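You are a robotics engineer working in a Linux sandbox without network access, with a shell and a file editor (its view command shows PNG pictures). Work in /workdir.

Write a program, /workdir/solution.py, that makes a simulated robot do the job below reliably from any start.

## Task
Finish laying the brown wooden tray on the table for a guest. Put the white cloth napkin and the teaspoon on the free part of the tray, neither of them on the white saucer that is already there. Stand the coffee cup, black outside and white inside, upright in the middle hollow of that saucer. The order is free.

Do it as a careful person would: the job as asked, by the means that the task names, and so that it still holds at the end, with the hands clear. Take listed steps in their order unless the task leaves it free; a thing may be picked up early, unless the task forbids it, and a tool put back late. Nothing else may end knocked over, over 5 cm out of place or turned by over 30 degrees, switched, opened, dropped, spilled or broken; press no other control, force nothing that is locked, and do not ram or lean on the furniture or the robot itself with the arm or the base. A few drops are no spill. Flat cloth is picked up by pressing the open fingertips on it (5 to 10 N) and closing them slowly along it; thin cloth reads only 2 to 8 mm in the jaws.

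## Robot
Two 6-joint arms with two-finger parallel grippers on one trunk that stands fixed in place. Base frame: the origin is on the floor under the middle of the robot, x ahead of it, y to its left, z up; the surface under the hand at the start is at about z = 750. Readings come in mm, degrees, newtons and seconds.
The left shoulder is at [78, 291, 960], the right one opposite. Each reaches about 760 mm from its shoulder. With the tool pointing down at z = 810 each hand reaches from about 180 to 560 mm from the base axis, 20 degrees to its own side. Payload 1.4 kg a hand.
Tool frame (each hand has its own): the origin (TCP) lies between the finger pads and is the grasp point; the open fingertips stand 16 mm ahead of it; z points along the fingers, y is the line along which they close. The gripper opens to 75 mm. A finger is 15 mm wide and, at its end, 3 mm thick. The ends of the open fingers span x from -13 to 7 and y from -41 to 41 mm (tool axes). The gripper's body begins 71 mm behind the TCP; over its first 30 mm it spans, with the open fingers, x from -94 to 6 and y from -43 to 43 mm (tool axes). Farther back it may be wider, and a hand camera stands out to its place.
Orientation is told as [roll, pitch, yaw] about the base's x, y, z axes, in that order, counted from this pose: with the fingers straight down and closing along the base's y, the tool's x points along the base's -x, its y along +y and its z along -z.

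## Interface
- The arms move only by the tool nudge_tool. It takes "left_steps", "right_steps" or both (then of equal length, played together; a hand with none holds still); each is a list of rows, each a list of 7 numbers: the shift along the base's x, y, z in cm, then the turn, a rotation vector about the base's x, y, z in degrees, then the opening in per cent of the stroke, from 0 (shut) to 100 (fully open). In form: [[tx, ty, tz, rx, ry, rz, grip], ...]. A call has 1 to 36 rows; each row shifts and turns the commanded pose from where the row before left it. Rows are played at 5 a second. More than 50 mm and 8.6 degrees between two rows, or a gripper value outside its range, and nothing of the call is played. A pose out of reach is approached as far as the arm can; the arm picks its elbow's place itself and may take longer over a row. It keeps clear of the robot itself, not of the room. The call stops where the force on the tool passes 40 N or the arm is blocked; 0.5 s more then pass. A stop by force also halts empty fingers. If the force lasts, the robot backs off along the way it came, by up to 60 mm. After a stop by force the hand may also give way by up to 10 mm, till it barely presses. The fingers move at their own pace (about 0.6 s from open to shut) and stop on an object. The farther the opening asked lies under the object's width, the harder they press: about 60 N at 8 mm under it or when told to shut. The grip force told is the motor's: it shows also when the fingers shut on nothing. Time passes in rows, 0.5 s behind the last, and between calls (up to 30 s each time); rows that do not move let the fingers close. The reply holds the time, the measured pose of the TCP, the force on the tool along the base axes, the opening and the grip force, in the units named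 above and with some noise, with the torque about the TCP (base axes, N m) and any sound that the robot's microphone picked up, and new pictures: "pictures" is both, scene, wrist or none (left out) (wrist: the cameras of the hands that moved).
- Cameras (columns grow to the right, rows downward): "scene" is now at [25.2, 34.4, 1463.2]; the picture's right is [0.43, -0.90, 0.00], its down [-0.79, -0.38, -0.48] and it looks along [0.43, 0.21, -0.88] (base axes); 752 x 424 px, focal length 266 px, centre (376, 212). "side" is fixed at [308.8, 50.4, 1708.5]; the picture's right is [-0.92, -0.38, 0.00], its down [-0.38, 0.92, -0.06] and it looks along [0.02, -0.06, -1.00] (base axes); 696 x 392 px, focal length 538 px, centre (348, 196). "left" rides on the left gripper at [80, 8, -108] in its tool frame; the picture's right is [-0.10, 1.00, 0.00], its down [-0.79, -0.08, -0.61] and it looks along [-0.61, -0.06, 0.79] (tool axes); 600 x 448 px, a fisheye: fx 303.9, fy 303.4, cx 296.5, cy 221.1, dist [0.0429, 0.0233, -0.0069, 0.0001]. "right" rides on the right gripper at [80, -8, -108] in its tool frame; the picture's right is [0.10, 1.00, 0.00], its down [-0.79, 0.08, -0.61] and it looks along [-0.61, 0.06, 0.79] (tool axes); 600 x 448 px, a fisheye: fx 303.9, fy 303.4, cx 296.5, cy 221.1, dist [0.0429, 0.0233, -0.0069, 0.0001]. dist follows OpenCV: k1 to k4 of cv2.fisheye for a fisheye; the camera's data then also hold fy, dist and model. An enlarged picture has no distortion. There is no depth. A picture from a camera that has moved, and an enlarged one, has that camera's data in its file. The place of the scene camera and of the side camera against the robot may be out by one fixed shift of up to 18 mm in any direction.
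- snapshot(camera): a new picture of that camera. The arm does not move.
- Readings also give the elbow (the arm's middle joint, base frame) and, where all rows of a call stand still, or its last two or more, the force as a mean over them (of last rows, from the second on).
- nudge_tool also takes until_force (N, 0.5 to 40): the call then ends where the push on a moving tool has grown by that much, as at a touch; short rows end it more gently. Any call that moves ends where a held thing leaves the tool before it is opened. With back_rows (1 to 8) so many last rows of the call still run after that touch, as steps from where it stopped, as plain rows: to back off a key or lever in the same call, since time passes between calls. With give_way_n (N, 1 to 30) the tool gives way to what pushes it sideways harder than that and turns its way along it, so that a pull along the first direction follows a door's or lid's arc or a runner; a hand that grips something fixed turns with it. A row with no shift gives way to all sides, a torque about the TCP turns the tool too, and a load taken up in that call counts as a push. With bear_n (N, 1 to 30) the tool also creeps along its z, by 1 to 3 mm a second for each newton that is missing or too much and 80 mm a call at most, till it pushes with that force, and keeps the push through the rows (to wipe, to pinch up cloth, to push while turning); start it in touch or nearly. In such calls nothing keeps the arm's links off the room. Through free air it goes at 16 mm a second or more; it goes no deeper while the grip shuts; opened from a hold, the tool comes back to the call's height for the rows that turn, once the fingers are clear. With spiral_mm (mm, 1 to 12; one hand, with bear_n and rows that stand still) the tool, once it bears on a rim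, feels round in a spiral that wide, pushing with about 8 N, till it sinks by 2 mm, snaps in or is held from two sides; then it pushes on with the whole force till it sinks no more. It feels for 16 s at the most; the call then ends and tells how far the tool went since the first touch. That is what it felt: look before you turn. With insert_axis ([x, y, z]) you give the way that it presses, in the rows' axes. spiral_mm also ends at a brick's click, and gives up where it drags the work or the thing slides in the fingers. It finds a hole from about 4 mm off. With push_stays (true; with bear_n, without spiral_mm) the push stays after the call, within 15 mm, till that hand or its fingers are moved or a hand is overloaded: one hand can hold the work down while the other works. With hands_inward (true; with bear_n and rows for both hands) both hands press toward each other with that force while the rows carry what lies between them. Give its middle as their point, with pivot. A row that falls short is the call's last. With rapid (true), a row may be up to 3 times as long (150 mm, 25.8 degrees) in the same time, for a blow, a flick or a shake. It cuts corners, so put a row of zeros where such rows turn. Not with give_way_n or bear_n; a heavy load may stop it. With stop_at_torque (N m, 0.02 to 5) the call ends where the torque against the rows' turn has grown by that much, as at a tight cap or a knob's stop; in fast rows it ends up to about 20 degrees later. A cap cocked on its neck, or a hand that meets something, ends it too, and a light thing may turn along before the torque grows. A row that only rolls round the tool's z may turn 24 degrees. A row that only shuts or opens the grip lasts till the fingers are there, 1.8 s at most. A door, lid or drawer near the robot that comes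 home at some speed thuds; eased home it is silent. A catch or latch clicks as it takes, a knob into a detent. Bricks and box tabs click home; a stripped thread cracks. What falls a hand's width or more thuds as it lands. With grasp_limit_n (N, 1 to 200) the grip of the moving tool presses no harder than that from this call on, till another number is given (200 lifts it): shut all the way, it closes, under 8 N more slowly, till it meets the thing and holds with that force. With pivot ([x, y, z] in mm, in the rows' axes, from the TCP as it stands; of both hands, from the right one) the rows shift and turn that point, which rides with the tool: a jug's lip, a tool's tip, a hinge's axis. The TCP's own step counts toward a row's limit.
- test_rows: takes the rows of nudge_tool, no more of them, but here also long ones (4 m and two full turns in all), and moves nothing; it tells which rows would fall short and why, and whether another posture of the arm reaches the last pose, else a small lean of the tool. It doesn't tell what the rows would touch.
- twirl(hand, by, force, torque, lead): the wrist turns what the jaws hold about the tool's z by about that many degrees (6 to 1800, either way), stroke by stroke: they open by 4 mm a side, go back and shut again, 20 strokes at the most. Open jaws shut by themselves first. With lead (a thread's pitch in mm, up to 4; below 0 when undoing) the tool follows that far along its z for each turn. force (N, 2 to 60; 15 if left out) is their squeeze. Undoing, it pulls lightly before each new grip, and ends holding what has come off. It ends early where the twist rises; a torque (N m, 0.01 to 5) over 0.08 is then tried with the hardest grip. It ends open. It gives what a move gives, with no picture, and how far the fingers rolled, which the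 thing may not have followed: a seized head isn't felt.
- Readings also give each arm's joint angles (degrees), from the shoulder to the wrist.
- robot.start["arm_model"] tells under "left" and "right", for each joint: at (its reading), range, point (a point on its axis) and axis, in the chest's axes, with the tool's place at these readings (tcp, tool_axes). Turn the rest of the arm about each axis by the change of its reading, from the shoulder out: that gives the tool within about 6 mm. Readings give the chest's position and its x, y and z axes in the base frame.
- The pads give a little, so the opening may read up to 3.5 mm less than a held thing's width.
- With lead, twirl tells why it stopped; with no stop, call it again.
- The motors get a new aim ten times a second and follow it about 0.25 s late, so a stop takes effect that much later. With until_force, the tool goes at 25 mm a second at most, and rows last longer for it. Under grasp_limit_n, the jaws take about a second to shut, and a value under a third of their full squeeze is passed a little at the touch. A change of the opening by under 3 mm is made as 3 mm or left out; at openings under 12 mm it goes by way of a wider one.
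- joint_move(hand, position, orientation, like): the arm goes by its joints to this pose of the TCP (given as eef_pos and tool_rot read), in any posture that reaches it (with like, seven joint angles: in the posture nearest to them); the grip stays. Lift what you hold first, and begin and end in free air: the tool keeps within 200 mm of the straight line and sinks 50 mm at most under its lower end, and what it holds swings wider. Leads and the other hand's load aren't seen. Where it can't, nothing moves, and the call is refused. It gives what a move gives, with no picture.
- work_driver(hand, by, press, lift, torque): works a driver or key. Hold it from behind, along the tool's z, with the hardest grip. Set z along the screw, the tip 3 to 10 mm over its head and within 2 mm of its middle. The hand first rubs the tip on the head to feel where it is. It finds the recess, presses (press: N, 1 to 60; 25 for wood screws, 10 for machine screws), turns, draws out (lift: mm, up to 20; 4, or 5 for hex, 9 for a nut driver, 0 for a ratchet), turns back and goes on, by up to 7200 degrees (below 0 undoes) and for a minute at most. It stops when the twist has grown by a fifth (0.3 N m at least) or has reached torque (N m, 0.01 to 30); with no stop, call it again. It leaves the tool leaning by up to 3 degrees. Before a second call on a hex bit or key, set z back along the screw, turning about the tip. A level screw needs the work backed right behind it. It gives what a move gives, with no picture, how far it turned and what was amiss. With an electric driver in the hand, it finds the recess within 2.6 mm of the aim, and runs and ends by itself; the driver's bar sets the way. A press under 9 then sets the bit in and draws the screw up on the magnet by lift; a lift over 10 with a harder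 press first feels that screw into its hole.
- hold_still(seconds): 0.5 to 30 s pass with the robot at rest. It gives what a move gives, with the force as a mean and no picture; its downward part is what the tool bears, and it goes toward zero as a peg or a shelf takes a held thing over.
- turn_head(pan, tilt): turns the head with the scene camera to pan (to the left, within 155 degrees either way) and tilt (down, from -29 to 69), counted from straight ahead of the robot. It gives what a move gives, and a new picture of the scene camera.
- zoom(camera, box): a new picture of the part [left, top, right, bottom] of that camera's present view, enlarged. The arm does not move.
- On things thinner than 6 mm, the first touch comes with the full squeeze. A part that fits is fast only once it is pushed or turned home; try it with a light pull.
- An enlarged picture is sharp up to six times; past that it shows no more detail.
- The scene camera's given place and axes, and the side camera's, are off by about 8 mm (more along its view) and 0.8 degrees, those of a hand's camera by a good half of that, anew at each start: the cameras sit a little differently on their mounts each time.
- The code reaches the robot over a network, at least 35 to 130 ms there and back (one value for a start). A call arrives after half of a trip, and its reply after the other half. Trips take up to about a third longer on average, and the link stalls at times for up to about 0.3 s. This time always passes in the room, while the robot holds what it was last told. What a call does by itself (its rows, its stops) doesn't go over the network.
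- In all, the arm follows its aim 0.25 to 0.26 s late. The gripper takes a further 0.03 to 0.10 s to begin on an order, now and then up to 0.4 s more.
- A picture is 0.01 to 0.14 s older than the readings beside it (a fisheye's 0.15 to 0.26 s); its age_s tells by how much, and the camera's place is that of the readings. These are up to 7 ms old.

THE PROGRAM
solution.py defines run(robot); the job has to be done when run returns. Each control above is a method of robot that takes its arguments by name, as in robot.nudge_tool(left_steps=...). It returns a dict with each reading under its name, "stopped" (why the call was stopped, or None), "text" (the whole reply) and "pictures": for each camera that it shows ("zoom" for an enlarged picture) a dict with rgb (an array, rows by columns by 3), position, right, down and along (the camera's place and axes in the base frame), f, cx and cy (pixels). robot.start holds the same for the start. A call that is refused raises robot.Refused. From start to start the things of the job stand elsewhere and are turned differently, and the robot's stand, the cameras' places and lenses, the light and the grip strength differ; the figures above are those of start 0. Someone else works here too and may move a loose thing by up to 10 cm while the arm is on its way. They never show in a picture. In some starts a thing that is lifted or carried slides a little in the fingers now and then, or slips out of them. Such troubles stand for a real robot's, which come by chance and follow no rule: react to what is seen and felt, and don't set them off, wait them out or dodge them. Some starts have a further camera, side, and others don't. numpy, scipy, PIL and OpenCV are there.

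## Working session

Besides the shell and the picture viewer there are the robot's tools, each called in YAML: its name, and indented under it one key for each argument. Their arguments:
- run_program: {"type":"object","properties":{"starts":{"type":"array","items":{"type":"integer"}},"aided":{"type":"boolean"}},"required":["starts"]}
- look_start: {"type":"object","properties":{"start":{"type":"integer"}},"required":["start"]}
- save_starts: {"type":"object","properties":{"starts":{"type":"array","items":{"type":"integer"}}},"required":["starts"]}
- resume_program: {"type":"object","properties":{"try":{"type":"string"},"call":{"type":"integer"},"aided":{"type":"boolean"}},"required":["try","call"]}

Start 0 reads:
time: 0.0
left_eef_pos: [288.6, 168.8, 1014.5]
left_tool_rot: [0.3, -0.2, -0.1]
left_contact_force: [-0.4, -0.1, -0.4]
left_ft_torque: [0.02, 0.02, -0.01]
left_finger_gap: 75.0
left_grip_force: 0.1
left_joint angles: [25.9, 7.0, 0.0, 89.2, 83.7, 90.4, 25.8]
left_elbow: [107.1, 277.0, 1222.1]
right_eef_pos: [264.2, -68.8, 968.5]
right_tool_rot: [-0.5, -0.2, 0.3]
right_contact_force: [-0.3, 0.1, -0.5]
right_ft_torque: [0.03, -0.02, 0.03]
right_finger_gap: 75.0
right_grip_force: 0.0
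right_joint angles: [43.2, 14.9, 0.0, 90.2, 75.1, 90.5, 42.9]
right_elbow: [124.0, -240.0, 1215.1]
chest position: [0.0, 0.1, 959.9]
chest axes: [[1.0, 0.0002, 0.0], [-0.0002, 1.0, 0.0], [0.0, 0.0, 1.0]]
head pan, tilt: [25.7, 61.2]
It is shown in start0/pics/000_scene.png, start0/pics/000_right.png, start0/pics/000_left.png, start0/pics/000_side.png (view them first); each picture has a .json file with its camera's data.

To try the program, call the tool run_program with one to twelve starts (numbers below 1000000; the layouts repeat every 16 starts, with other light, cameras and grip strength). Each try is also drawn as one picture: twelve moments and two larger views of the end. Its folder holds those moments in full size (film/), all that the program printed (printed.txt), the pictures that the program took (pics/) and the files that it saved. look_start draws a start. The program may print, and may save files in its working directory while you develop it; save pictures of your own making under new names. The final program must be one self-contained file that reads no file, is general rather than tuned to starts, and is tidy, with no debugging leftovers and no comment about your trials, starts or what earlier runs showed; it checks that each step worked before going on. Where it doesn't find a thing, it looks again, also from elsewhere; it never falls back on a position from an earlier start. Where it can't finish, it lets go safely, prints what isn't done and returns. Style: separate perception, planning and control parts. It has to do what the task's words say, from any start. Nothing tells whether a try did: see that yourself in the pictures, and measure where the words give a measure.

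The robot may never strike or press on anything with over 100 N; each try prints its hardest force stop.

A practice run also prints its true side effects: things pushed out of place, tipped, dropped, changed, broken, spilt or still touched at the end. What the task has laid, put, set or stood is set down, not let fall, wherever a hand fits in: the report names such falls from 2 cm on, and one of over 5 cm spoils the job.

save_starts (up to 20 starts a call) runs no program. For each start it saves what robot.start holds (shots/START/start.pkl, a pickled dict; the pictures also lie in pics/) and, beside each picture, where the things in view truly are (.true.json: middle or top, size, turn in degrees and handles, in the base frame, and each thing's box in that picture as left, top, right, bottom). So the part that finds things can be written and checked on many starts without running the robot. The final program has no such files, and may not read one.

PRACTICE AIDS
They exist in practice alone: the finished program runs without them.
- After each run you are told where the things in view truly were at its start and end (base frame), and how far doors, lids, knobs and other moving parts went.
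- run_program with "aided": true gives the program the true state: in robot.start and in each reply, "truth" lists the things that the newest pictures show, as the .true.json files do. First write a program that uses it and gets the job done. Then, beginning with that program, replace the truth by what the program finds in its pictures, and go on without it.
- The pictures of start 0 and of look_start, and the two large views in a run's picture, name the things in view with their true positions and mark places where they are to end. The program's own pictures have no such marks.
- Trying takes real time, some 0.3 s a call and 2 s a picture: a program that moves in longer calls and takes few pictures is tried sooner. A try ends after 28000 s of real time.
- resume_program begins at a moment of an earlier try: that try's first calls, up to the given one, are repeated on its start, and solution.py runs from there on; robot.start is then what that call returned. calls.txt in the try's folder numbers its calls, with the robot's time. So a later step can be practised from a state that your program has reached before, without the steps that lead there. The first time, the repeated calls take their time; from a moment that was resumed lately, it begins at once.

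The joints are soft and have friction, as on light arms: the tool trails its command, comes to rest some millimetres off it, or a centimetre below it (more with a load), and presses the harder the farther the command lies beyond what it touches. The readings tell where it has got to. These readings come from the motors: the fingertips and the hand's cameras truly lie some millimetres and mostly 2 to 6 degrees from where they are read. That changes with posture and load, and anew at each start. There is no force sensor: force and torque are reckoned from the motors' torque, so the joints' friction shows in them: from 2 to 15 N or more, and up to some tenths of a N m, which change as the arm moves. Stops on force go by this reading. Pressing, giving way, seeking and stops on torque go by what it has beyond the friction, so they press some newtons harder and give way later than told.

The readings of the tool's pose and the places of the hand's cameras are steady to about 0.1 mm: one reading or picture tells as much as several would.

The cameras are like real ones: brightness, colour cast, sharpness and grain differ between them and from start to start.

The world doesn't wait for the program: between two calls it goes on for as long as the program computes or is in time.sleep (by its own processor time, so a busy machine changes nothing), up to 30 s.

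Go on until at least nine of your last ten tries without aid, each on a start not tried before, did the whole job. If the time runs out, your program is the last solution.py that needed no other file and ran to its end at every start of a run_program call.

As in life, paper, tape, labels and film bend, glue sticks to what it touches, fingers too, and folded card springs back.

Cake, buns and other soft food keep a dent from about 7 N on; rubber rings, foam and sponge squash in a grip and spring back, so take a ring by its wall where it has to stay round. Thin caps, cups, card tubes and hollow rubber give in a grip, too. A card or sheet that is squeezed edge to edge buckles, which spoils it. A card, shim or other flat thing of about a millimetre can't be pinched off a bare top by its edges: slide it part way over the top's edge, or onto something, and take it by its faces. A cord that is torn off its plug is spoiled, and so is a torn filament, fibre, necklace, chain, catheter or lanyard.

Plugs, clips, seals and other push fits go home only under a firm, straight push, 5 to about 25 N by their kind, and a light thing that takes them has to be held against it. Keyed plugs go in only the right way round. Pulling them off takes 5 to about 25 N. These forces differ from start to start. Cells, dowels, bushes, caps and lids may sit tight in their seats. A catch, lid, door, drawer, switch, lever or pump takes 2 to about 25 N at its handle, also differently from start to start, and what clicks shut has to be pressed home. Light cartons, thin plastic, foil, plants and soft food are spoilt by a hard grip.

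```bash
cd /workdir; ls -laR . | head -50; cat start0/pics/*.json; nproc; free -g; python3 -c "import cv2, scipy, numpy, sys; print(cv2.__version__, scipy.__version__, numpy.__version__, sys.version)"
```

```text
.:
total 16
drwxr-xr-x  4 agent agent 4096 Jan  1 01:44 .
drwxr-xr-x 22 root  root  4096 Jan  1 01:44 ..
drwxr-xr-x  2 agent agent 4096 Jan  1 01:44 pics
drwxr-xr-x  3 agent agent 4096 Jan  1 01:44 start0

./pics:
total 8
drwxr-xr-x 2 agent agent 4096 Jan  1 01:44 .
drwxr-xr-x 4 agent agent 4096 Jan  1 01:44 ..

./start0:
total 12
drwxr-xr-x 3 agent agent 4096 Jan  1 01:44 .
drwxr-xr-x 4 agent agent 4096 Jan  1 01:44 ..
drwxr-xr-x 2 agent agent 4096 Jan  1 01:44 pics

./start0/pics:
total 1668
drwxr-xr-x 2 agent agent   4096 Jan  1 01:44 .
drwxr-xr-x 3 agent agent   4096 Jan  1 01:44 ..
-rw-r--r-- 1 agent agent    272 Jan  1  1970 000_left.json
-rw-r--r-- 1 agent agent 381221 Jan  1  1970 000_left.png
-rw-r--r-- 1 agent agent    272 Jan  1  1970 000_right.json
-rw-r--r-- 1 agent agent 413209 Jan  1  1970 000_right.png
-rw-r--r-- 1 agent agent    194 Jan  1  1970 000_scene.json
-rw-r--r-- 1 agent agent 504968 Jan  1  1970 000_scene.png
-rw-r--r-- 1 agent agent    196 Jan  1  1970 000_side.json
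-rw-r--r-- 1 agent agent 373812 Jan  1  1970 000_side.png
{"position": [208.5, 176.9, 1122.3], "right": [0.0993, 0.995, 0.0047], "down": [0.7839, -0.0811, 0.6155], "along": [0.6129, -0.0574, -0.7881], "f": 303.9, "cx": 296.5, "cy": 221.1, "fy": 303.4, "dist": [0.0429, 0.0233, -0.0069, 0.0001], "model": "fisheye", "age_s": 0.189}{"position": [184.6, -75.9, 1076.1], "right": [-0.1025, 0.9947, -0.0094], "down": [0.7842, 0.0866, 0.6144], "along": [0.6119, 0.0556, -0.7889], "f": 303.9, "cx": 296.5, "cy": 221.1, "fy": 303.4, "dist": [0.0429, 0.0233, -0.0069, 0.0001], "model": "fisheye", "age_s": 0.25}{"position": [25.2, 34.4, 1463.2], "right": [0.4346, -0.9006, 0.0], "down": [-0.7889, -0.3807, -0.4825], "along": [0.4345, 0.2097, -0.8759], "f": 265.9, "cx": 376.0, "cy": 212.0, "age_s": 0.034}{"position": [308.8, 50.4, 1708.5], "right": [-0.9233, -0.3841, 0.0], "down": [-0.3834, 0.9216, -0.0602], "along": [0.0231, -0.0556, -0.9982], "f": 538.5, "cx": 348.0, "cy": 196.0, "age_s": 0.018}2
               total        used        free      shared  buff/cache   available
Mem:               3           0           3           0           0           3
Swap:              0           0           0
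4.12.0 1.16.1 2.3.5 3.13.15 (main, Aug  5 2026, 12:25:43) [GCC 15.3.0]
```

View /workdir/start0/pics/000_scene.png

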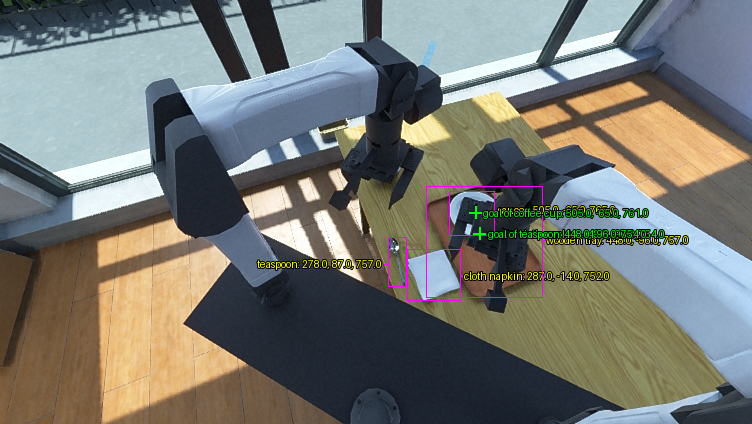

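View /workdir/start0/pics/000_right.png

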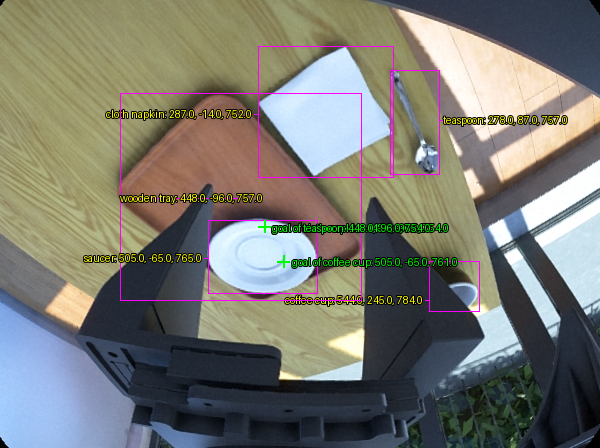

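View /workdir/start0/pics/000_left.png

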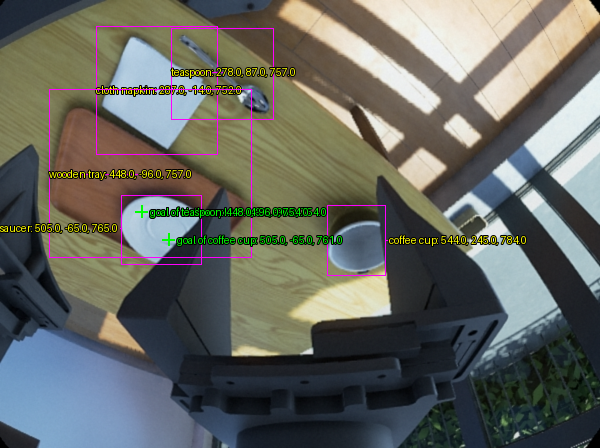

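View /workdir/start0/pics/000_side.png

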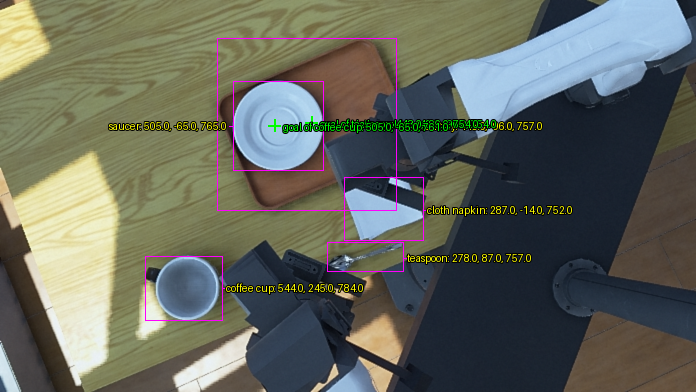

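save_starts:
  starts: [0,1,2,3,4,5,6,7,8,9,10,11,12,13,14,15]

```text
shots/0: start.pkl, pics/000_scene.true.json, pics/000_right.true.json, pics/000_left.true.json, pics/000_side.true.json
shots/1: start.pkl, pics/000_scene.true.json, pics/000_right.true.json, pics/000_left.true.json, pics/000_side.true.json
shots/2: start.pkl, pics/000_scene.true.json, pics/000_right.true.json, pics/000_left.true.json, pics/000_side.true.json
shots/3: start.pkl, pics/000_scene.true.json, pics/000_right.true.json, pics/000_left.true.json, pics/000_side.true.json
shots/4: start.pkl, pics/000_scene.true.json, pics/000_right.true.json, pics/000_left.true.json, pics/000_side.true.json
shots/5: start.pkl, pics/000_scene.true.json, pics/000_right.true.json, pics/000_left.true.json, pics/000_side.true.json
shots/6: start.pkl, pics/000_scene.true.json, pics/000_right.true.json, pics/000_left.true.json, pics/000_side.true.json
shots/7: start.pkl, pics/000_scene.true.json, pics/000_right.true.json, pics/000_left.true.json, pics/000_side.true.json
shots/8: start.pkl, pics/000_scene.true.json, pics/000_right.true.json, pics/000_left.true.json, pics/000_side.true.json
shots/9: start.pkl, pics/000_scene.true.json, pics/000_right.true.json, pics/000_left.true.json, pics/000_side.true.json
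shots/10: start.pkl, pics/000_scene.true.json, pics/000_right.true.json, pics/000_left.true.json, pics/000_side.true.json
shots/11: start.pkl, pics/000_scene.true.json, pics/000_right.true.json, pics/000_left.true.json, pics/000_side.true.json
shots/12: start.pkl, pics/000_scene.true.json, pics/000_right.true.json, pics/000_left.true.json, pics/000_side.true.json
shots/13: start.pkl, pics/000_scene.true.json, pics/000_right.true.json, pics/000_left.true.json, pics/000_side.true.json
shots/14: start.pkl, pics/000_scene.true.json, pics/000_right.true.json, pics/000_left.true.json, pics/000_side.true.json
shots/15: start.pkl, pics/000_scene.true.json, pics/000_right.true.json, pics/000_left.true.json, pics/000_side.true.json
```

```bash
cd /workdir; ls shots/0 shots/0/pics; for f in shots/0/pics/*.true.json; do echo $f; cat $f; echo; done; python3 -c "
import pickle
d=pickle.load(open('shots/0/start.pkl','rb'))
for k,v in d.items():
    if k=='pictures':
        for c,p in v.items(): print(c,{a:(b if a!='rgb' else b.shape) for a,b in p.items()})
    else: print(k,repr(v))
"
```

```text
shots/0:
pics
start.pkl

shots/0/pics:
000_left.json
000_left.png
000_left.true.json
000_right.json
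000_right.png
000_right.true.json
000_scene.json
000_scene.png
000_scene.true.json
000_side.json
000_side.png
000_side.true.json
shots/0/pics/000_left.true.json
{"time_s": 0.0, "things": [{"name": "cloth napkin", "centre": [287.0, -14.0, 752.0], "corners": [[284.0, -91.0, 753.0], [365.0, -15.0, 755.0], [295.0, 65.0, 751.0], [210.0, -15.0, 761.0]], "top_z": 761.0, "own_corners": [[295.0, 65.0, 751.0], [281.0, 58.0, 753.0], [286.0, 57.0, 753.0], [290.0, 59.0, 755.0]], "lies_open": 0.28, "box": [96, 26, 217, 154]}, {"name": "tray", "top": [448.0, -96.0, 754.0], "size": [278.0, 194.0], "yaw": -134.0}, {"name": "teaspoon", "centre": [278.0, 87.0, 757.0], "size": [140.0, 29.0, 14.0], "yaw": 39.0, "tilt": 0, "foot_top_z": [750.0, 764.0], "handles": [[263.0, 75.0, 757.0]], "box": [171, 28, 273, 119]}, {"name": "coffee cup", "centre": [544.0, 245.0, 784.0], "size": [133.0, 104.0, 69.0], "yaw": 5.0, "tilt": 0, "foot_top_z": [750.0, 819.0], "box": [327, 205, 385, 275]}, {"name": "saucer", "top": [505.0, -65.0, 761.0], "size": [60.0, 60.0], "yaw": -135.0}, {"name": "wooden tray", "centre": [448.0, -96.0, 757.0], "size": [306.0, 222.0, 15.0], "yaw": -134.0, "tilt": 0, "foot_top_z": [750.0, 765.0], "box": [49, 89, 251, 257]}, {"name": "saucer", "centre": [505.0, -65.0, 765.0], "size": [155.0, 155.0, 23.0], "yaw": -135.0, "tilt": 0, "foot_top_z": [754.0, 777.0], "box": [121, 195, 201, 264]}]}
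shots/0/pics/000_right.true.json
{"time_s": 0.0, "things": [{"name": "cloth napkin", "centre": [287.0, -14.0, 752.0], "corners": [[284.0, -91.0, 753.0], [365.0, -15.0, 755.0], [295.0, 65.0, 751.0], [210.0, -15.0, 761.0]], "top_z": 761.0, "own_corners": [[295.0, 65.0, 751.0], [281.0, 58.0, 753.0], [286.0, 57.0, 753.0], [290.0, 59.0, 755.0]], "lies_open": 0.28, "box": [258, 46, 393, 177]}, {"name": "tray", "top": [448.0, -96.0, 754.0], "size": [278.0, 194.0], "yaw": -134.0}, {"name": "teaspoon", "centre": [278.0, 87.0, 757.0], "size": [140.0, 29.0, 14.0], "yaw": 39.0, "tilt": 0, "foot_top_z": [750.0, 764.0], "handles": [[263.0, 75.0, 757.0]], "box": [390, 70, 439, 174]}, {"name": "coffee cup", "centre": [544.0, 245.0, 784.0], "size": [133.0, 104.0, 69.0], "yaw": 5.0, "tilt": 0, "foot_top_z": [750.0, 819.0], "box": [429, 261, 479, 311]}, {"name": "saucer", "top": [505.0, -65.0, 761.0], "size": [60.0, 60.0], "yaw": -135.0}, {"name": "wooden tray", "centre": [448.0, -96.0, 757.0], "size": [306.0, 222.0, 15.0], "yaw": -134.0, "tilt": 0, "foot_top_z": [750.0, 765.0], "box": [120, 93, 361, 300]}, {"name": "saucer", "centre": [505.0, -65.0, 765.0], "size": [155.0, 155.0, 23.0], "yaw": -135.0, "tilt": 0, "foot_top_z": [754.0, 777.0], "box": [208, 220, 317, 293]}]}
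shots/0/pics/000_scene.true.json
{"time_s": 0.0, "things": [{"name": "cloth napkin", "centre": [287.0, -14.0, 752.0], "corners": [[284.0, -91.0, 753.0], [365.0, -15.0, 755.0], [295.0, 65.0, 751.0], [210.0, -15.0, 761.0]], "top_z": 761.0, "own_corners": [[295.0, 65.0, 751.0], [281.0, 58.0, 753.0], [286.0, 57.0, 753.0], [290.0, 59.0, 755.0]], "lies_open": 0.28, "box": [407, 249, 460, 300]}, {"name": "tray", "top": [448.0, -96.0, 754.0], "size": [278.0, 194.0], "yaw": -134.0}, {"name": "teaspoon", "centre": [278.0, 87.0, 757.0], "size": [140.0, 29.0, 14.0], "yaw": 39.0, "tilt": 0, "foot_top_z": [750.0, 764.0], "handles": [[263.0, 75.0, 757.0]], "box": [388, 237, 406, 286]}, {"name": "coffee cup", "centre": [544.0, 245.0, 784.0], "size": [133.0, 104.0, 69.0], "yaw": 5.0, "tilt": 0, "foot_top_z": [750.0, 819.0]}, {"name": "saucer", "top": [505.0, -65.0, 761.0], "size": [60.0, 60.0], "yaw": -135.0}, {"name": "wooden tray", "centre": [448.0, -96.0, 757.0], "size": [306.0, 222.0, 15.0], "yaw": -134.0, "tilt": 0, "foot_top_z": [750.0, 765.0], "box": [426, 186, 542, 297]}, {"name": "saucer", "centre": [505.0, -65.0, 765.0], "size": [155.0, 155.0, 23.0], "yaw": -135.0, "tilt": 0, "foot_top_z": [754.0, 777.0], "box": [449, 191, 494, 235]}]}
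shots/0/pics/000_side.true.json
{"time_s": 0.0, "things": [{"name": "cloth napkin", "centre": [287.0, -14.0, 752.0], "corners": [[284.0, -91.0, 753.0], [365.0, -15.0, 755.0], [295.0, 65.0, 751.0], [210.0, -15.0, 761.0]], "top_z": 761.0, "own_corners": [[295.0, 65.0, 751.0], [281.0, 58.0, 753.0], [286.0, 57.0, 753.0], [290.0, 59.0, 755.0]], "lies_open": 0.28, "box": [344, 177, 423, 240]}, {"name": "tray", "top": [448.0, -96.0, 754.0], "size": [278.0, 194.0], "yaw": -134.0}, {"name": "teaspoon", "centre": [278.0, 87.0, 757.0], "size": [140.0, 29.0, 14.0], "yaw": 39.0, "tilt": 0, "foot_top_z": [750.0, 764.0], "handles": [[263.0, 75.0, 757.0]], "box": [327, 242, 403, 271]}, {"name": "coffee cup", "centre": [544.0, 245.0, 784.0], "size": [133.0, 104.0, 69.0], "yaw": 5.0, "tilt": 0, "foot_top_z": [750.0, 819.0], "box": [145, 256, 222, 320]}, {"name": "saucer", "top": [505.0, -65.0, 761.0], "size": [60.0, 60.0], "yaw": -135.0}, {"name": "wooden tray", "centre": [448.0, -96.0, 757.0], "size": [306.0, 222.0, 15.0], "yaw": -134.0, "tilt": 0, "foot_top_z": [750.0, 765.0], "box": [217, 38, 396, 210]}, {"name": "saucer", "centre": [505.0, -65.0, 765.0], "size": [155.0, 155.0, 23.0], "yaw": -135.0, "tilt": 0, "foot_top_z": [754.0, 777.0], "box": [233, 81, 323, 170]}]}
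stopped None
text 'time: 0.0\nleft_eef_pos: [288.6, 168.8, 1014.5]\nleft_tool_rot: [0.3, -0.2, -0.1]\nleft_contact_force: [-0.4, -0.1, -0.4]\nleft_ft_torque: [0.02, 0.02, -0.01]\nleft_finger_gap: 75.0\nleft_grip_force: 0.1\nleft_joint angles: [25.9, 7.0, 0.0, 89.2, 83.7, 90.4, 25.8]\nleft_elbow: [107.1, 277.0, 1222.1]\nright_eef_pos: [264.2, -68.8, 968.5]\nright_tool_rot: [-0.5, -0.2, 0.3]\nright_contact_force: [-0.3, 0.1, -0.5]\nright_ft_torque: [0.03, -0.02, 0.03]\nright_finger_gap: 75.0\nright_grip_force: 0.0\nright_joint angles: [43.2, 14.9, 0.0, 90.2, 75.1, 90.5, 42.9]\nright_elbow: [124.0, -240.0, 1215.1]\nchest position: [0.0, 0.1, 959.9]\nchest axes: [[1.0, 0.0002, 0.0], [-0.0002, 1.0, 0.0], [0.0, 0.0, 1.0]]\nhead pan, tilt: [25.7, 61.2]'
time 0.0
left_eef_pos [288.6, 168.8, 1014.5]
left_tool_rot [0.3, -0.2, -0.1]
left_contact_force [-0.4, -0.1, -0.4]
left_ft_torque [0.02, 0.02, -0.01]
left_finger_gap 75.0
left_grip_force 0.1
left_joint angles [25.9, 7.0, 0.0, 89.2, 83.7, 90.4, 25.8]
left_elbow [107.1, 277.0, 1222.1]
right_eef_pos [264.2, -68.8, 968.5]
right_tool_rot [-0.5, -0.2, 0.3]
right_contact_force [-0.3, 0.1, -0.5]
right_ft_torque [0.03, -0.02, 0.03]
right_finger_gap 75.0
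right_grip_force 0.0
right_joint angles [43.2, 14.9, 0.0, 90.2, 75.1, 90.5, 42.9]
right_elbow [124.0, -240.0, 1215.1]
chest position [0.0, 0.1, 959.9]
chest axes [[1.0, 0.0002, 0.0], [-0.0002, 1.0, 0.0], [0.0, 0.0, 1.0]]
head pan, tilt [25.7, 61.2]
scene {'position': array([  25.2,   34.4, 1463.2]), 'right': array([ 0.4346, -0.9006,  0.    ]), 'down': array([-0.7889, -0.3807, -0.4825]), 'along': array([ 0.4345,  0.2097, -0.8759]), 'f': 265.9, 'cx': 376.0, 'cy': 212.0, 'age_s': 0.034, 'rgb': (424, 752, 3)}
right {'position': array([ 184.6,  -75.9, 1076.1]), 'right': array([-0.1025,  0.9947, -0.0094]), 'down': array([0.7842, 0.0866, 0.6144]), 'along': array([ 0.6119,  0.0556, -0.7889]), 'f': 303.9, 'cx': 296.5, 'cy': 221.1, 'fy': 303.4, 'dist': array([ 0.0429,  0.0233, -0.0069,  0.0001]), 'model': 'fisheye', 'age_s': 0.25, 'rgb': (448, 600, 3)}
left {'position': array([ 208.5,  176.9, 1122.3]), 'right': array([0.0993, 0.995 , 0.0047]), 'down': array([ 0.7839, -0.0811,  0.6155]), 'along': array([ 0.6129, -0.0574, -0.7881]), 'f': 303.9, 'cx': 296.5, 'cy': 221.1, 'fy': 303.4, 'dist': array([ 0.0429,  0.0233, -0.0069,  0.0001]), 'model': 'fisheye', 'age_s': 0.189, 'rgb': (448, 600, 3)}
side {'position': array([ 308.8,   50.4, 1708.5]), 'right': array([-0.9233, -0.3841,  0.    ]), 'down': array([-0.3834,  0.9216, -0.0602]), 'along': array([ 0.0231, -0.0556, -0.9982]), 'f': 538.5, 'cx': 348.0, 'cy': 196.0, 'age_s': 0.018, 'rgb': (392, 696, 3)}
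arm_model {'left': {'at': [25.9, 7.03, 0.0, 89.19, 83.7, 90.37, 25.79], 'range': [[-148.0, 173.0], [-88.0, 118.0], [0.0, 0.0], [2.0, 175.0], [-88.0, 88.0], [2.0, 178.0], [-118.0, 118.0]], 'point': [[60.0, 300.0, -40.9], [78.0, 291.2, 0.0], [78.0, 291.2, 0.0], [107.0, 277.1, 262.0], [332.0, 167.9, 295.1], [367.6, 150.6, 221.2], [332.2, 168.1, 185.8]], 'axis': [[0.0, 0.0, -1.0], [0.4369, 0.8995, 0.0], [0.0, 0.0, 0.0], [0.4369, 0.8995, 0.0], [0.4369, 0.8995, 0.0], [0.8995, -0.4369, 0.0013], [-0.004, -0.0052, 1.0]], 'slides': [False, False, False, False, False, False, False], 'tcp': [288.7, 168.8, 54.6], 'tool_axes': [[-1.0, 0.0021, -0.004], [0.002, 1.0, 0.0052], [0.004, 0.0052, -1.0]]}, 'right': {'at': [43.21, 14.92, 0.0, 90.22, 75.06, 90.45, 42.92], 'range': [[-148.0, 173.0], [-88.0, 118.0], [0.0, 0.0], [2.0, 175.0], [-88.0, 88.0], [2.0, 178.0], [-118.0, 118.0]], 'point': [[60.0, -300.0, -40.9], [74.6, -286.3, 0.0], [74.6, -286.3, 0.0], [124.1, -239.8, 255.1], [307.9, -67.1, 249.0], [336.5, -40.2, 174.9], [307.8, -67.6, 139.7]], 'axis': [[0.0, 0.0, 1.0], [-0.6847, 0.7288, 0.0], [0.0, 0.0, 0.0], [-0.6847, 0.7288, 0.0], [-0.6847, 0.7288, 0.0], [-0.7288, -0.6847, 0.0035], [0.0029, -0.0081, -1.0]], 'slides': [False, False, False, False, False, False, False], 'tcp': [264.2, -68.9, 8.6], 'tool_axes': [[-1.0, -0.0051, -0.0028], [-0.005, 1.0, -0.0081], [0.0029, -0.0081, -1.0]]}}
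```

```bash
cd /workdir; mkdir -p dev; cat > dev/summ.py <<'E'
import pickle, json, glob, sys, numpy as np
from PIL import Image
for s in range(16):
    d=pickle.load(open(f'shots/{s}/start.pkl','rb'))
    th={}
    for f in glob.glob(f'shots/{s}/pics/*.true.json'):
        for t in json.load(open(f))['things']:
            th[t['name']+('T' if 'top' in t else '')]=t
    print('==',s,list(d['pictures']),d['left_eef_pos'],d['left_tool_rot'],d['right_eef_pos'],d['right_tool_rot'],d['head pan, tilt'],d['chest position'], 'f',[round(p['f']) for p in d['pictures'].values()], d['pictures']['scene']['position'])
    for k,t in sorted(th.items()):
        print('   ',k,{a:b for a,b in t.items() if a not in('name','box','own_corners')})
E
python3 dev/summ.py
```

```text
== 0 ['scene', 'right', 'left', 'side'] [288.6, 168.8, 1014.5] [0.3, -0.2, -0.1] [264.2, -68.8, 968.5] [-0.5, -0.2, 0.3] [25.7, 61.2] [0.0, 0.1, 959.9] f [266, 304, 304, 538] [  25.2   34.4 1463.2]
    cloth napkin {'centre': [287.0, -14.0, 752.0], 'corners': [[284.0, -91.0, 753.0], [365.0, -15.0, 755.0], [295.0, 65.0, 751.0], [210.0, -15.0, 761.0]], 'top_z': 761.0, 'lies_open': 0.28}
    coffee cup {'centre': [544.0, 245.0, 784.0], 'size': [133.0, 104.0, 69.0], 'yaw': 5.0, 'tilt': 0, 'foot_top_z': [750.0, 819.0]}
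    saucer {'centre': [505.0, -65.0, 765.0], 'size': [155.0, 155.0, 23.0], 'yaw': -135.0, 'tilt': 0, 'foot_top_z': [754.0, 777.0]}
    saucerT {'top': [505.0, -65.0, 761.0], 'size': [60.0, 60.0], 'yaw': -135.0}
    teaspoon {'centre': [278.0, 87.0, 757.0], 'size': [140.0, 29.0, 14.0], 'yaw': 39.0, 'tilt': 0, 'foot_top_z': [750.0, 764.0], 'handles': [[263.0, 75.0, 757.0]]}
    trayT {'top': [448.0, -96.0, 754.0], 'size': [278.0, 194.0], 'yaw': -134.0}
    wooden tray {'centre': [448.0, -96.0, 757.0], 'size': [306.0, 222.0, 15.0], 'yaw': -134.0, 'tilt': 0, 'foot_top_z': [750.0, 765.0]}
== 1 ['scene', 'right', 'left', 'side'] [296.5, 156.1, 1019.8] [0.2, -0.3, 0.0] [305.6, -133.3, 979.0] [0.4, 0.1, -0.1] [-20.7, 58.0] [0.2, -0.0, 959.9] f [350, 304, 304, 472] [  32.6  -29.7 1467.7]
    cloth napkin {'centre': [393.0, -49.0, 752.0], 'corners': [[390.0, -126.0, 753.0], [471.0, -50.0, 755.0], [401.0, 30.0, 751.0], [316.0, -50.0, 761.0]], 'top_z': 761.0, 'lies_open': 0.28}
    coffee cup {'centre': [690.0, 153.0, 784.0], 'size': [133.0, 104.0, 69.0], 'yaw': 97.0, 'tilt': 0, 'foot_top_z': [750.0, 819.0]}
    saucer {'centre': [611.0, -101.0, 765.0], 'size': [155.0, 155.0, 23.0], 'yaw': -135.0, 'tilt': 0, 'foot_top_z': [754.0, 777.0]}
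    saucerT {'top': [611.0, -101.0, 761.0], 'size': [60.0, 60.0], 'yaw': -135.0}
    teaspoon {'centre': [444.0, 85.0, 757.0], 'size': [140.0, 29.0, 14.0], 'yaw': 111.0, 'tilt': 0, 'foot_top_z': [750.0, 764.0], 'handles': [[451.0, 67.0, 757.0]]}
    trayT {'top': [554.0, -131.0, 754.0], 'size': [278.0, 194.0], 'yaw': -134.0}
    wooden tray {'centre': [554.0, -131.0, 757.0], 'size': [306.0, 222.0, 15.0], 'yaw': -134.0, 'tilt': 0, 'foot_top_z': [750.0, 765.0]}
== 2 ['scene', 'right', 'left', 'side'] [253.3, 100.2, 1008.4] [-0.4, 0.1, -0.1] [313.1, -112.2, 970.6] [0.5, 0.0, 0.2] [-4.1, 57.7] [0.0, -0.0, 960.0] f [287, 304, 304, 406] [  38.3   -6.1 1468.3]
    cloth napkin {'centre': [322.0, -49.0, 752.0], 'corners': [[319.0, -126.0, 753.0], [401.0, -51.0, 755.0], [330.0, 29.0, 751.0], [245.0, -50.0, 761.0]], 'top_z': 761.0, 'lies_open': 0.28}
    coffee cup {'centre': [586.0, 173.0, 784.0], 'size': [133.0, 104.0, 69.0], 'yaw': 84.0, 'tilt': 0, 'foot_top_z': [750.0, 819.0]}
    saucer {'centre': [540.0, -101.0, 765.0], 'size': [155.0, 155.0, 23.0], 'yaw': -135.0, 'tilt': 0, 'foot_top_z': [754.0, 777.0]}
    saucerT {'top': [540.0, -101.0, 761.0], 'size': [60.0, 60.0], 'yaw': -135.0}
    teaspoon {'centre': [372.0, 83.0, 757.0], 'size': [140.0, 29.0, 14.0], 'yaw': 132.0, 'tilt': 0, 'foot_top_z': [750.0, 764.0], 'handles': [[385.0, 69.0, 757.0]]}
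    trayT {'top': [483.0, -132.0, 754.0], 'size': [278.0, 194.0], 'yaw': -134.0}
    wooden tray {'centre': [483.0, -132.0, 757.0], 'size': [306.0, 222.0, 15.0], 'yaw': -134.0, 'tilt': 0, 'foot_top_z': [750.0, 765.0]}
== 3 ['scene', 'right', 'left', 'side'] [267.0, 56.7, 984.3] [-0.4, -0.1, -0.1] [275.6, -189.2, 1024.0] [0.5, -0.3, -0.1] [-15.1, 68.8] [-0.2, -0.1, 960.1] f [269, 304, 304, 538] [  18.   -17.2 1453.7]
    cloth napkin {'centre': [357.0, -84.0, 752.0], 'corners': [[354.0, -161.0, 753.0], [436.0, -86.0, 755.0], [366.0, -6.0, 751.0], [281.0, -85.0, 761.0]], 'top_z': 761.0, 'lies_open': 0.28}
    coffee cup {'centre': [532.0, 114.0, 784.0], 'size': [133.0, 104.0, 69.0], 'yaw': 35.0, 'tilt': 0, 'foot_top_z': [750.0, 819.0]}
    saucer {'centre': [576.0, -136.0, 765.0], 'size': [155.0, 155.0, 23.0], 'yaw': -135.0, 'tilt': 0, 'foot_top_z': [754.0, 777.0]}
    saucerT {'top': [576.0, -136.0, 761.0], 'size': [60.0, 60.0], 'yaw': -135.0}
    teaspoon {'centre': [307.0, -4.0, 757.0], 'size': [140.0, 29.0, 14.0], 'yaw': -128.0, 'tilt': 0, 'foot_top_z': [750.0, 764.0], 'handles': [[319.0, 11.0, 757.0]]}
    trayT {'top': [518.0, -167.0, 754.0], 'size': [278.0, 194.0], 'yaw': -134.0}
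    wooden tray {'centre': [518.0, -167.0, 757.0], 'size': [306.0, 222.0, 15.0], 'yaw': -134.0, 'tilt': 0, 'foot_top_z': [750.0, 765.0]}
== 4 ['scene', 'right', 'left', 'side'] [323.3, 227.9, 998.6] [0.2, -0.2, 0.1] [328.1, -61.3, 933.3] [-0.2, -0.1, 0.2] [-4.9, 62.4] [0.1, -0.1, 960.0] f [306, 304, 304, 463] [  30.7   -6.6 1461.6]
    cloth napkin {'centre': [393.0, 22.0, 752.0], 'corners': [[390.0, -55.0, 753.0], [471.0, 20.0, 755.0], [401.0, 100.0, 751.0], [316.0, 21.0, 761.0]], 'top_z': 761.0, 'lies_open': 0.28}
    coffee cup {'centre': [666.0, 335.0, 784.0], 'size': [133.0, 104.0, 69.0], 'yaw': -12.0, 'tilt': 0, 'foot_top_z': [750.0, 819.0]}
    saucer {'centre': [611.0, -30.0, 765.0], 'size': [155.0, 155.0, 23.0], 'yaw': -135.0, 'tilt': 0, 'foot_top_z': [754.0, 777.0]}
    saucerT {'top': [611.0, -30.0, 761.0], 'size': [60.0, 60.0], 'yaw': -135.0}
    teaspoon {'centre': [462.0, 201.0, 757.0], 'size': [140.0, 29.0, 14.0], 'yaw': -156.0, 'tilt': 0, 'foot_top_z': [750.0, 764.0], 'handles': [[480.0, 209.0, 757.0]]}
    trayT {'top': [554.0, -61.0, 754.0], 'size': [278.0, 194.0], 'yaw': -134.0}
    wooden tray {'centre': [554.0, -61.0, 757.0], 'size': [306.0, 222.0, 15.0], 'yaw': -134.0, 'tilt': 0, 'foot_top_z': [750.0, 765.0]}
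== 5 ['scene', 'right', 'left', 'side'] [362.0, 159.5, 934.2] [0.2, -0.5, -0.2] [307.7, -126.9, 981.9] [0.6, -0.1, 0.1] [11.1, 65.6] [-0.1, 0.1, 960.0] f [298, 304, 304, 538] [  24.4   13.7 1457.5]
    cloth napkin {'centre': [322.0, 22.0, 752.0], 'corners': [[319.0, -55.0, 753.0], [401.0, 20.0, 755.0], [330.0, 100.0, 751.0], [245.0, 21.0, 761.0]], 'top_z': 761.0, 'lies_open': 0.28}
    coffee cup {'centre': [652.0, 164.0, 784.0], 'size': [133.0, 104.0, 69.0], 'yaw': -28.0, 'tilt': 0, 'foot_top_z': [750.0, 819.0]}
    saucer {'centre': [540.0, -30.0, 765.0], 'size': [155.0, 155.0, 23.0], 'yaw': -135.0, 'tilt': 0, 'foot_top_z': [754.0, 777.0]}
    saucerT {'top': [540.0, -30.0, 761.0], 'size': [60.0, 60.0], 'yaw': -135.0}
    teaspoon {'centre': [403.0, 134.0, 757.0], 'size': [140.0, 29.0, 14.0], 'yaw': -45.0, 'tilt': 0, 'foot_top_z': [750.0, 764.0], 'handles': [[389.0, 148.0, 757.0]]}
    trayT {'top': [483.0, -61.0, 754.0], 'size': [278.0, 194.0], 'yaw': -134.0}
    wooden tray {'centre': [483.0, -61.0, 757.0], 'size': [306.0, 222.0, 15.0], 'yaw': -134.0, 'tilt': 0, 'foot_top_z': [750.0, 765.0]}
== 6 ['scene', 'right', 'left', 'side'] [338.9, 199.4, 933.2] [-0.5, 0.2, 0.0] [260.9, -76.4, 984.7] [0.3, 0.1, 0.1] [-18.4, 68.8] [0.0, -0.1, 960.1] f [290, 304, 304, 533] [  16.8  -20.9 1453.6]
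    cloth napkin {'centre': [357.0, -14.0, 752.0], 'corners': [[354.0, -91.0, 753.0], [436.0, -15.0, 755.0], [366.0, 65.0, 751.0], [281.0, -15.0, 761.0]], 'top_z': 761.0, 'lies_open': 0.28}
    coffee cup {'centre': [662.0, 158.0, 784.0], 'size': [133.0, 104.0, 69.0], 'yaw': 67.0, 'tilt': 0, 'foot_top_z': [750.0, 819.0]}
    saucer {'centre': [576.0, -65.0, 765.0], 'size': [155.0, 155.0, 23.0], 'yaw': -135.0, 'tilt': 0, 'foot_top_z': [754.0, 777.0]}
    saucerT {'top': [576.0, -65.0, 761.0], 'size': [60.0, 60.0], 'yaw': -135.0}
    teaspoon {'centre': [395.0, 110.0, 757.0], 'size': [140.0, 29.0, 14.0], 'yaw': -33.0, 'tilt': 1, 'foot_top_z': [750.0, 764.0], 'handles': [[378.0, 121.0, 757.0]]}
    trayT {'top': [518.0, -96.0, 754.0], 'size': [278.0, 194.0], 'yaw': -134.0}
    wooden tray {'centre': [518.0, -96.0, 757.0], 'size': [306.0, 222.0, 15.0], 'yaw': -134.0, 'tilt': 0, 'foot_top_z': [750.0, 765.0]}
== 7 ['scene', 'right', 'left', 'side'] [370.7, 216.2, 934.1] [0.2, -0.6, 0.1] [365.7, -147.9, 933.4] [0.4, 0.0, 0.0] [18.7, 66.4] [0.1, -0.1, 959.9] f [337, 304, 304, 403] [  20.6   22.5 1456.4]
    cloth napkin {'centre': [357.0, -14.0, 752.0], 'corners': [[354.0, -91.0, 753.0], [436.0, -15.0, 755.0], [366.0, 65.0, 751.0], [281.0, -15.0, 761.0]], 'top_z': 761.0, 'lies_open': 0.28}
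    coffee cup {'centre': [584.0, 265.0, 784.0], 'size': [133.0, 104.0, 69.0], 'yaw': -128.0, 'tilt': 0, 'foot_top_z': [750.0, 819.0]}
    saucer {'centre': [576.0, -66.0, 765.0], 'size': [155.0, 155.0, 23.0], 'yaw': -135.0, 'tilt': 0, 'foot_top_z': [754.0, 777.0]}
    saucerT {'top': [576.0, -66.0, 761.0], 'size': [60.0, 60.0], 'yaw': -135.0}
    teaspoon {'centre': [393.0, 78.0, 757.0], 'size': [140.0, 29.0, 14.0], 'yaw': 129.0, 'tilt': 0, 'foot_top_z': [750.0, 764.0], 'handles': [[406.0, 63.0, 757.0]]}
    trayT {'top': [518.0, -96.0, 754.0], 'size': [278.0, 194.0], 'yaw': -134.0}
    wooden tray {'centre': [518.0, -96.0, 757.0], 'size': [306.0, 222.0, 15.0], 'yaw': -134.0, 'tilt': 0, 'foot_top_z': [750.0, 765.0]}
== 8 ['scene', 'right', 'left', 'side'] [371.3, 190.8, 933.7] [-0.4, 0.2, 0.0] [254.7, -93.5, 1009.4] [0.5, 0.1, 0.1] [-13.6, 68.8] [-0.1, -0.1, 959.9] f [282, 304, 304, 428] [  18.4  -15.5 1453.7]
    cloth napkin {'centre': [393.0, 22.0, 752.0], 'corners': [[390.0, -55.0, 753.0], [471.0, 20.0, 755.0], [401.0, 100.0, 751.0], [316.0, 21.0, 761.0]], 'top_z': 761.0, 'lies_open': 0.28}
    coffee cup {'centre': [652.0, 218.0, 784.0], 'size': [133.0, 104.0, 69.0], 'yaw': 131.0, 'tilt': 0, 'foot_top_z': [750.0, 819.0]}
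    saucer {'centre': [611.0, -30.0, 765.0], 'size': [155.0, 155.0, 23.0], 'yaw': -135.0, 'tilt': 0, 'foot_top_z': [754.0, 777.0]}
    saucerT {'top': [611.0, -30.0, 761.0], 'size': [60.0, 60.0], 'yaw': -135.0}
    teaspoon {'centre': [443.0, 137.0, 757.0], 'size': [140.0, 29.0, 14.0], 'yaw': -45.0, 'tilt': 0, 'foot_top_z': [750.0, 764.0], 'handles': [[429.0, 150.0, 757.0]]}
    trayT {'top': [554.0, -61.0, 754.0], 'size': [278.0, 194.0], 'yaw': -134.0}
    wooden tray {'centre': [554.0, -61.0, 757.0], 'size': [306.0, 222.0, 15.0], 'yaw': -134.0, 'tilt': 0, 'foot_top_z': [750.0, 765.0]}
== 9 ['scene', 'right', 'left', 'side'] [324.3, 227.2, 1013.8] [0.2, -0.4, 0.1] [328.0, -60.8, 933.4] [-0.1, -0.2, 0.2] [13.9, 61.3] [-0.2, 0.1, 959.8] f [284, 304, 304, 401] [  30.6   19.  1463.1]
    cloth napkin {'centre': [393.0, 22.0, 752.0], 'corners': [[390.0, -55.0, 753.0], [471.0, 20.0, 755.0], [401.0, 100.0, 751.0], [316.0, 21.0, 761.0]], 'top_z': 761.0, 'lies_open': 0.28}
    coffee cup {'centre': [645.0, 295.0, 784.0], 'size': [133.0, 104.0, 69.0], 'yaw': 96.0, 'tilt': 0, 'foot_top_z': [750.0, 819.0]}
    saucer {'centre': [611.0, -30.0, 765.0], 'size': [155.0, 155.0, 23.0], 'yaw': -135.0, 'tilt': 0, 'foot_top_z': [754.0, 777.0]}
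    saucerT {'top': [611.0, -30.0, 761.0], 'size': [60.0, 60.0], 'yaw': -135.0}
    teaspoon {'centre': [443.0, 140.0, 757.0], 'size': [140.0, 29.0, 14.0], 'yaw': -21.0, 'tilt': 0, 'foot_top_z': [750.0, 764.0], 'handles': [[425.0, 147.0, 757.0]]}
    trayT {'top': [554.0, -61.0, 754.0], 'size': [278.0, 194.0], 'yaw': -134.0}
    wooden tray {'centre': [554.0, -61.0, 757.0], 'size': [306.0, 222.0, 15.0], 'yaw': -134.0, 'tilt': 0, 'foot_top_z': [750.0, 765.0]}
== 10 ['scene', 'right', 'left', 'side'] [334.5, 212.1, 957.8] [0.1, -0.6, 0.0] [362.2, -155.8, 933.8] [0.5, -0.2, 0.1] [-15.0, 52.9] [0.3, -0.1, 959.9] f [292, 304, 304, 492] [  42.2  -23.7 1475.5]
    cloth napkin {'centre': [357.0, -14.0, 752.0], 'corners': [[354.0, -91.0, 753.0], [436.0, -15.0, 755.0], [366.0, 65.0, 751.0], [281.0, -15.0, 761.0]], 'top_z': 761.0, 'lies_open': 0.28}
    coffee cup {'centre': [556.0, 212.0, 784.0], 'size': [133.0, 104.0, 69.0], 'yaw': -23.0, 'tilt': 0, 'foot_top_z': [750.0, 819.0]}
    saucer {'centre': [576.0, -66.0, 765.0], 'size': [155.0, 155.0, 23.0], 'yaw': -135.0, 'tilt': 0, 'foot_top_z': [754.0, 777.0]}
    saucerT {'top': [576.0, -66.0, 761.0], 'size': [60.0, 60.0], 'yaw': -135.0}
    teaspoon {'centre': [407.0, 100.0, 757.0], 'size': [140.0, 29.0, 14.0], 'yaw': 155.0, 'tilt': 0, 'foot_top_z': [750.0, 764.0], 'handles': [[424.0, 92.0, 757.0]]}
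    trayT {'top': [518.0, -96.0, 754.0], 'size': [278.0, 194.0], 'yaw': -134.0}
    wooden tray {'centre': [518.0, -96.0, 757.0], 'size': [306.0, 222.0, 15.0], 'yaw': -134.0, 'tilt': 0, 'foot_top_z': [750.0, 765.0]}
== 11 ['scene', 'right', 'left', 'side'] [387.7, 211.3, 933.5] [-0.3, 0.3, 0.0] [267.0, -52.7, 958.9] [0.7, 0.0, 0.2] [13.5, 58.0] [-0.1, 0.1, 960.0] f [345, 304, 304, 438] [  35.6   19.6 1467.7]
    cloth napkin {'centre': [322.0, 22.0, 752.0], 'corners': [[319.0, -55.0, 753.0], [401.0, 20.0, 755.0], [330.0, 100.0, 751.0], [245.0, 21.0, 761.0]], 'top_z': 761.0, 'lies_open': 0.28}
    coffee cup {'centre': [561.0, 325.0, 784.0], 'size': [133.0, 104.0, 69.0], 'yaw': 130.0, 'tilt': 0, 'foot_top_z': [750.0, 819.0]}
    saucer {'centre': [540.0, -30.0, 765.0], 'size': [155.0, 155.0, 23.0], 'yaw': -135.0, 'tilt': 0, 'foot_top_z': [754.0, 777.0]}
    saucerT {'top': [540.0, -30.0, 761.0], 'size': [60.0, 60.0], 'yaw': -135.0}
    teaspoon {'centre': [346.0, 170.0, 757.0], 'size': [140.0, 29.0, 14.0], 'yaw': 44.0, 'tilt': 0, 'foot_top_z': [750.0, 764.0], 'handles': [[333.0, 156.0, 757.0]]}
    trayT {'top': [483.0, -61.0, 754.0], 'size': [278.0, 194.0], 'yaw': -134.0}
    wooden tray {'centre': [483.0, -61.0, 757.0], 'size': [306.0, 222.0, 15.0], 'yaw': -134.0, 'tilt': 0, 'foot_top_z': [750.0, 765.0]}
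== 12 ['scene', 'right', 'left', 'side'] [344.9, 193.8, 933.6] [0.3, -0.4, -0.1] [314.4, -112.6, 993.7] [-0.3, -0.1, 0.2] [16.7, 60.1] [0.0, 0.2, 960.0] f [347, 304, 304, 384] [  31.3   23.2 1464.7]
    cloth napkin {'centre': [357.0, -14.0, 752.0], 'corners': [[354.0, -91.0, 753.0], [436.0, -15.0, 755.0], [366.0, 65.0, 751.0], [281.0, -15.0, 761.0]], 'top_z': 761.0, 'lies_open': 0.28}
    coffee cup {'centre': [627.0, 278.0, 784.0], 'size': [133.0, 104.0, 69.0], 'yaw': 117.0, 'tilt': 0, 'foot_top_z': [750.0, 819.0]}
    saucer {'centre': [576.0, -65.0, 765.0], 'size': [155.0, 155.0, 23.0], 'yaw': -135.0, 'tilt': 0, 'foot_top_z': [754.0, 777.0]}
    saucerT {'top': [576.0, -65.0, 761.0], 'size': [60.0, 60.0], 'yaw': -135.0}
    teaspoon {'centre': [454.0, 219.0, 757.0], 'size': [140.0, 29.0, 14.0], 'yaw': -138.0, 'tilt': 0, 'foot_top_z': [750.0, 764.0], 'handles': [[468.0, 232.0, 757.0]]}
    trayT {'top': [518.0, -96.0, 754.0], 'size': [278.0, 194.0], 'yaw': -134.0}
    wooden tray {'centre': [518.0, -96.0, 757.0], 'size': [306.0, 222.0, 15.0], 'yaw': -134.0, 'tilt': 0, 'foot_top_z': [750.0, 765.0]}
== 13 ['scene', 'right', 'left', 'side'] [328.1, 217.8, 989.3] [0.6, 0.7, 0.0] [368.3, -137.8, 933.6] [0.3, 0.2, 0.2] [-17.6, 57.9] [-0.2, -0.1, 960.1] f [270, 304, 304, 525] [  34.2  -25.4 1467.9]
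    cloth napkin {'centre': [322.0, 22.0, 752.0], 'corners': [[319.0, -55.0, 753.0], [401.0, 20.0, 755.0], [330.0, 100.0, 751.0], [245.0, 21.0, 761.0]], 'top_z': 761.0, 'lies_open': 0.28}
    coffee cup {'centre': [605.0, 291.0, 784.0], 'size': [133.0, 104.0, 69.0], 'yaw': 125.0, 'tilt': 0, 'foot_top_z': [750.0, 819.0]}
    saucer {'centre': [540.0, -30.0, 765.0], 'size': [155.0, 155.0, 23.0], 'yaw': -135.0, 'tilt': 0, 'foot_top_z': [754.0, 777.0]}
    saucerT {'top': [540.0, -30.0, 761.0], 'size': [60.0, 60.0], 'yaw': -135.0}
    teaspoon {'centre': [403.0, 134.0, 757.0], 'size': [140.0, 29.0, 14.0], 'yaw': -45.0, 'tilt': 0, 'foot_top_z': [750.0, 764.0], 'handles': [[389.0, 148.0, 757.0]]}
    trayT {'top': [483.0, -61.0, 754.0], 'size': [278.0, 194.0], 'yaw': -134.0}
    wooden tray {'centre': [483.0, -61.0, 757.0], 'size': [306.0, 222.0, 15.0], 'yaw': -134.0, 'tilt': 0, 'foot_top_z': [750.0, 765.0]}
== 14 ['scene', 'right', 'left', 'side'] [316.8, 94.1, 933.5] [0.1, 0.8, -0.2] [363.7, -151.6, 933.5] [0.4, 0.1, 0.0] [-21.0, 66.6] [0.1, 0.0, 959.7] f [296, 304, 304, 463] [  19.3  -25.1 1456.2]
    cloth napkin {'centre': [393.0, -49.0, 752.0], 'corners': [[390.0, -126.0, 753.0], [471.0, -51.0, 755.0], [401.0, 29.0, 751.0], [316.0, -50.0, 761.0]], 'top_z': 761.0, 'lies_open': 0.28}
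    coffee cup {'centre': [555.0, 154.0, 784.0], 'size': [133.0, 104.0, 69.0], 'yaw': 31.0, 'tilt': 0, 'foot_top_z': [750.0, 819.0]}
    saucer {'centre': [611.0, -101.0, 765.0], 'size': [155.0, 155.0, 23.0], 'yaw': -135.0, 'tilt': 0, 'foot_top_z': [754.0, 777.0]}
    saucerT {'top': [611.0, -101.0, 761.0], 'size': [60.0, 60.0], 'yaw': -135.0}
    teaspoon {'centre': [474.0, 64.0, 757.0], 'size': [140.0, 29.0, 14.0], 'yaw': -45.0, 'tilt': 0, 'foot_top_z': [750.0, 764.0], 'handles': [[460.0, 77.0, 757.0]]}
    trayT {'top': [554.0, -132.0, 754.0], 'size': [278.0, 194.0], 'yaw': -134.0}
    wooden tray {'centre': [554.0, -132.0, 757.0], 'size': [306.0, 222.0, 15.0], 'yaw': -134.0, 'tilt': 0, 'foot_top_z': [750.0, 765.0]}
== 15 ['scene', 'right', 'left', 'side'] [297.5, 154.3, 969.4] [0.3, -0.3, 0.0] [311.2, -118.0, 975.3] [0.5, 0.0, 0.2] [5.6, 59.9] [-0.0, 0.2, 959.9] f [291, 304, 304, 387] [  34.6    7.9 1465. ]
    cloth napkin {'centre': [357.0, -14.0, 752.0], 'corners': [[354.0, -91.0, 753.0], [436.0, -15.0, 755.0], [366.0, 65.0, 751.0], [281.0, -15.0, 761.0]], 'top_z': 761.0, 'lies_open': 0.28}
    coffee cup {'centre': [639.0, 263.0, 784.0], 'size': [133.0, 104.0, 69.0], 'yaw': -71.0, 'tilt': 0, 'foot_top_z': [750.0, 819.0]}
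    saucer {'centre': [576.0, -65.0, 765.0], 'size': [155.0, 155.0, 23.0], 'yaw': -135.0, 'tilt': 0, 'foot_top_z': [754.0, 777.0]}
    saucerT {'top': [576.0, -65.0, 761.0], 'size': [60.0, 60.0], 'yaw': -135.0}
    teaspoon {'centre': [400.0, 102.0, 757.0], 'size': [140.0, 29.0, 14.0], 'yaw': -32.0, 'tilt': 0, 'foot_top_z': [750.0, 764.0], 'handles': [[384.0, 112.0, 757.0]]}
    trayT {'top': [518.0, -96.0, 754.0], 'size': [278.0, 194.0], 'yaw': -134.0}
    wooden tray {'centre': [518.0, -96.0, 757.0], 'size': [306.0, 222.0, 15.0], 'yaw': -134.0, 'tilt': 0, 'foot_top_z': [750.0, 765.0]}
```

```bash
cd /workdir; cat > dev/mont.py <<'E'
import pickle, sys, numpy as np, cv2
def mont(starts,cam,out,cols=2,sc=1):
    ims=[]
    for s in starts:
        d=pickle.load(open(f'shots/{s}/start.pkl','rb'))
        if cam not in d['pictures']: continue
        im=d['pictures'][cam]['rgb'][:,:,::-1].copy()
        cv2.putText(im,str(s),(10,30),0,1,(0,0,255),2)
        ims.append(im)
    h=max(i.shape[0] for i in ims);w=max(i.shape[1] for i in ims)
    rows=(len(ims)+cols-1)//cols
    M=np.zeros((rows*h,cols*w,3),np.uint8)
    for k,i in enumerate(ims): M[k//cols*h:k//cols*h+i.shape[0],k%cols*w:k%cols*w+i.shape[1]]=i
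    cv2.imwrite(out,cv2.resize(M,None,fx=sc,fy=sc,interpolation=cv2.INTER_AREA))
if __name__=='__main__':
    mont(range(0,8),'scene','dev/m_scene0.png')
    mont(range(8,16),'scene','dev/m_scene1.png')
    mont(range(0,16),'side','dev/m_side.png',cols=4,sc=0.7)
    mont(range(0,16),'right','dev/m_right.png',cols=4,sc=0.8)
E
python3 dev/mont.py
```

```text
(no output)
```

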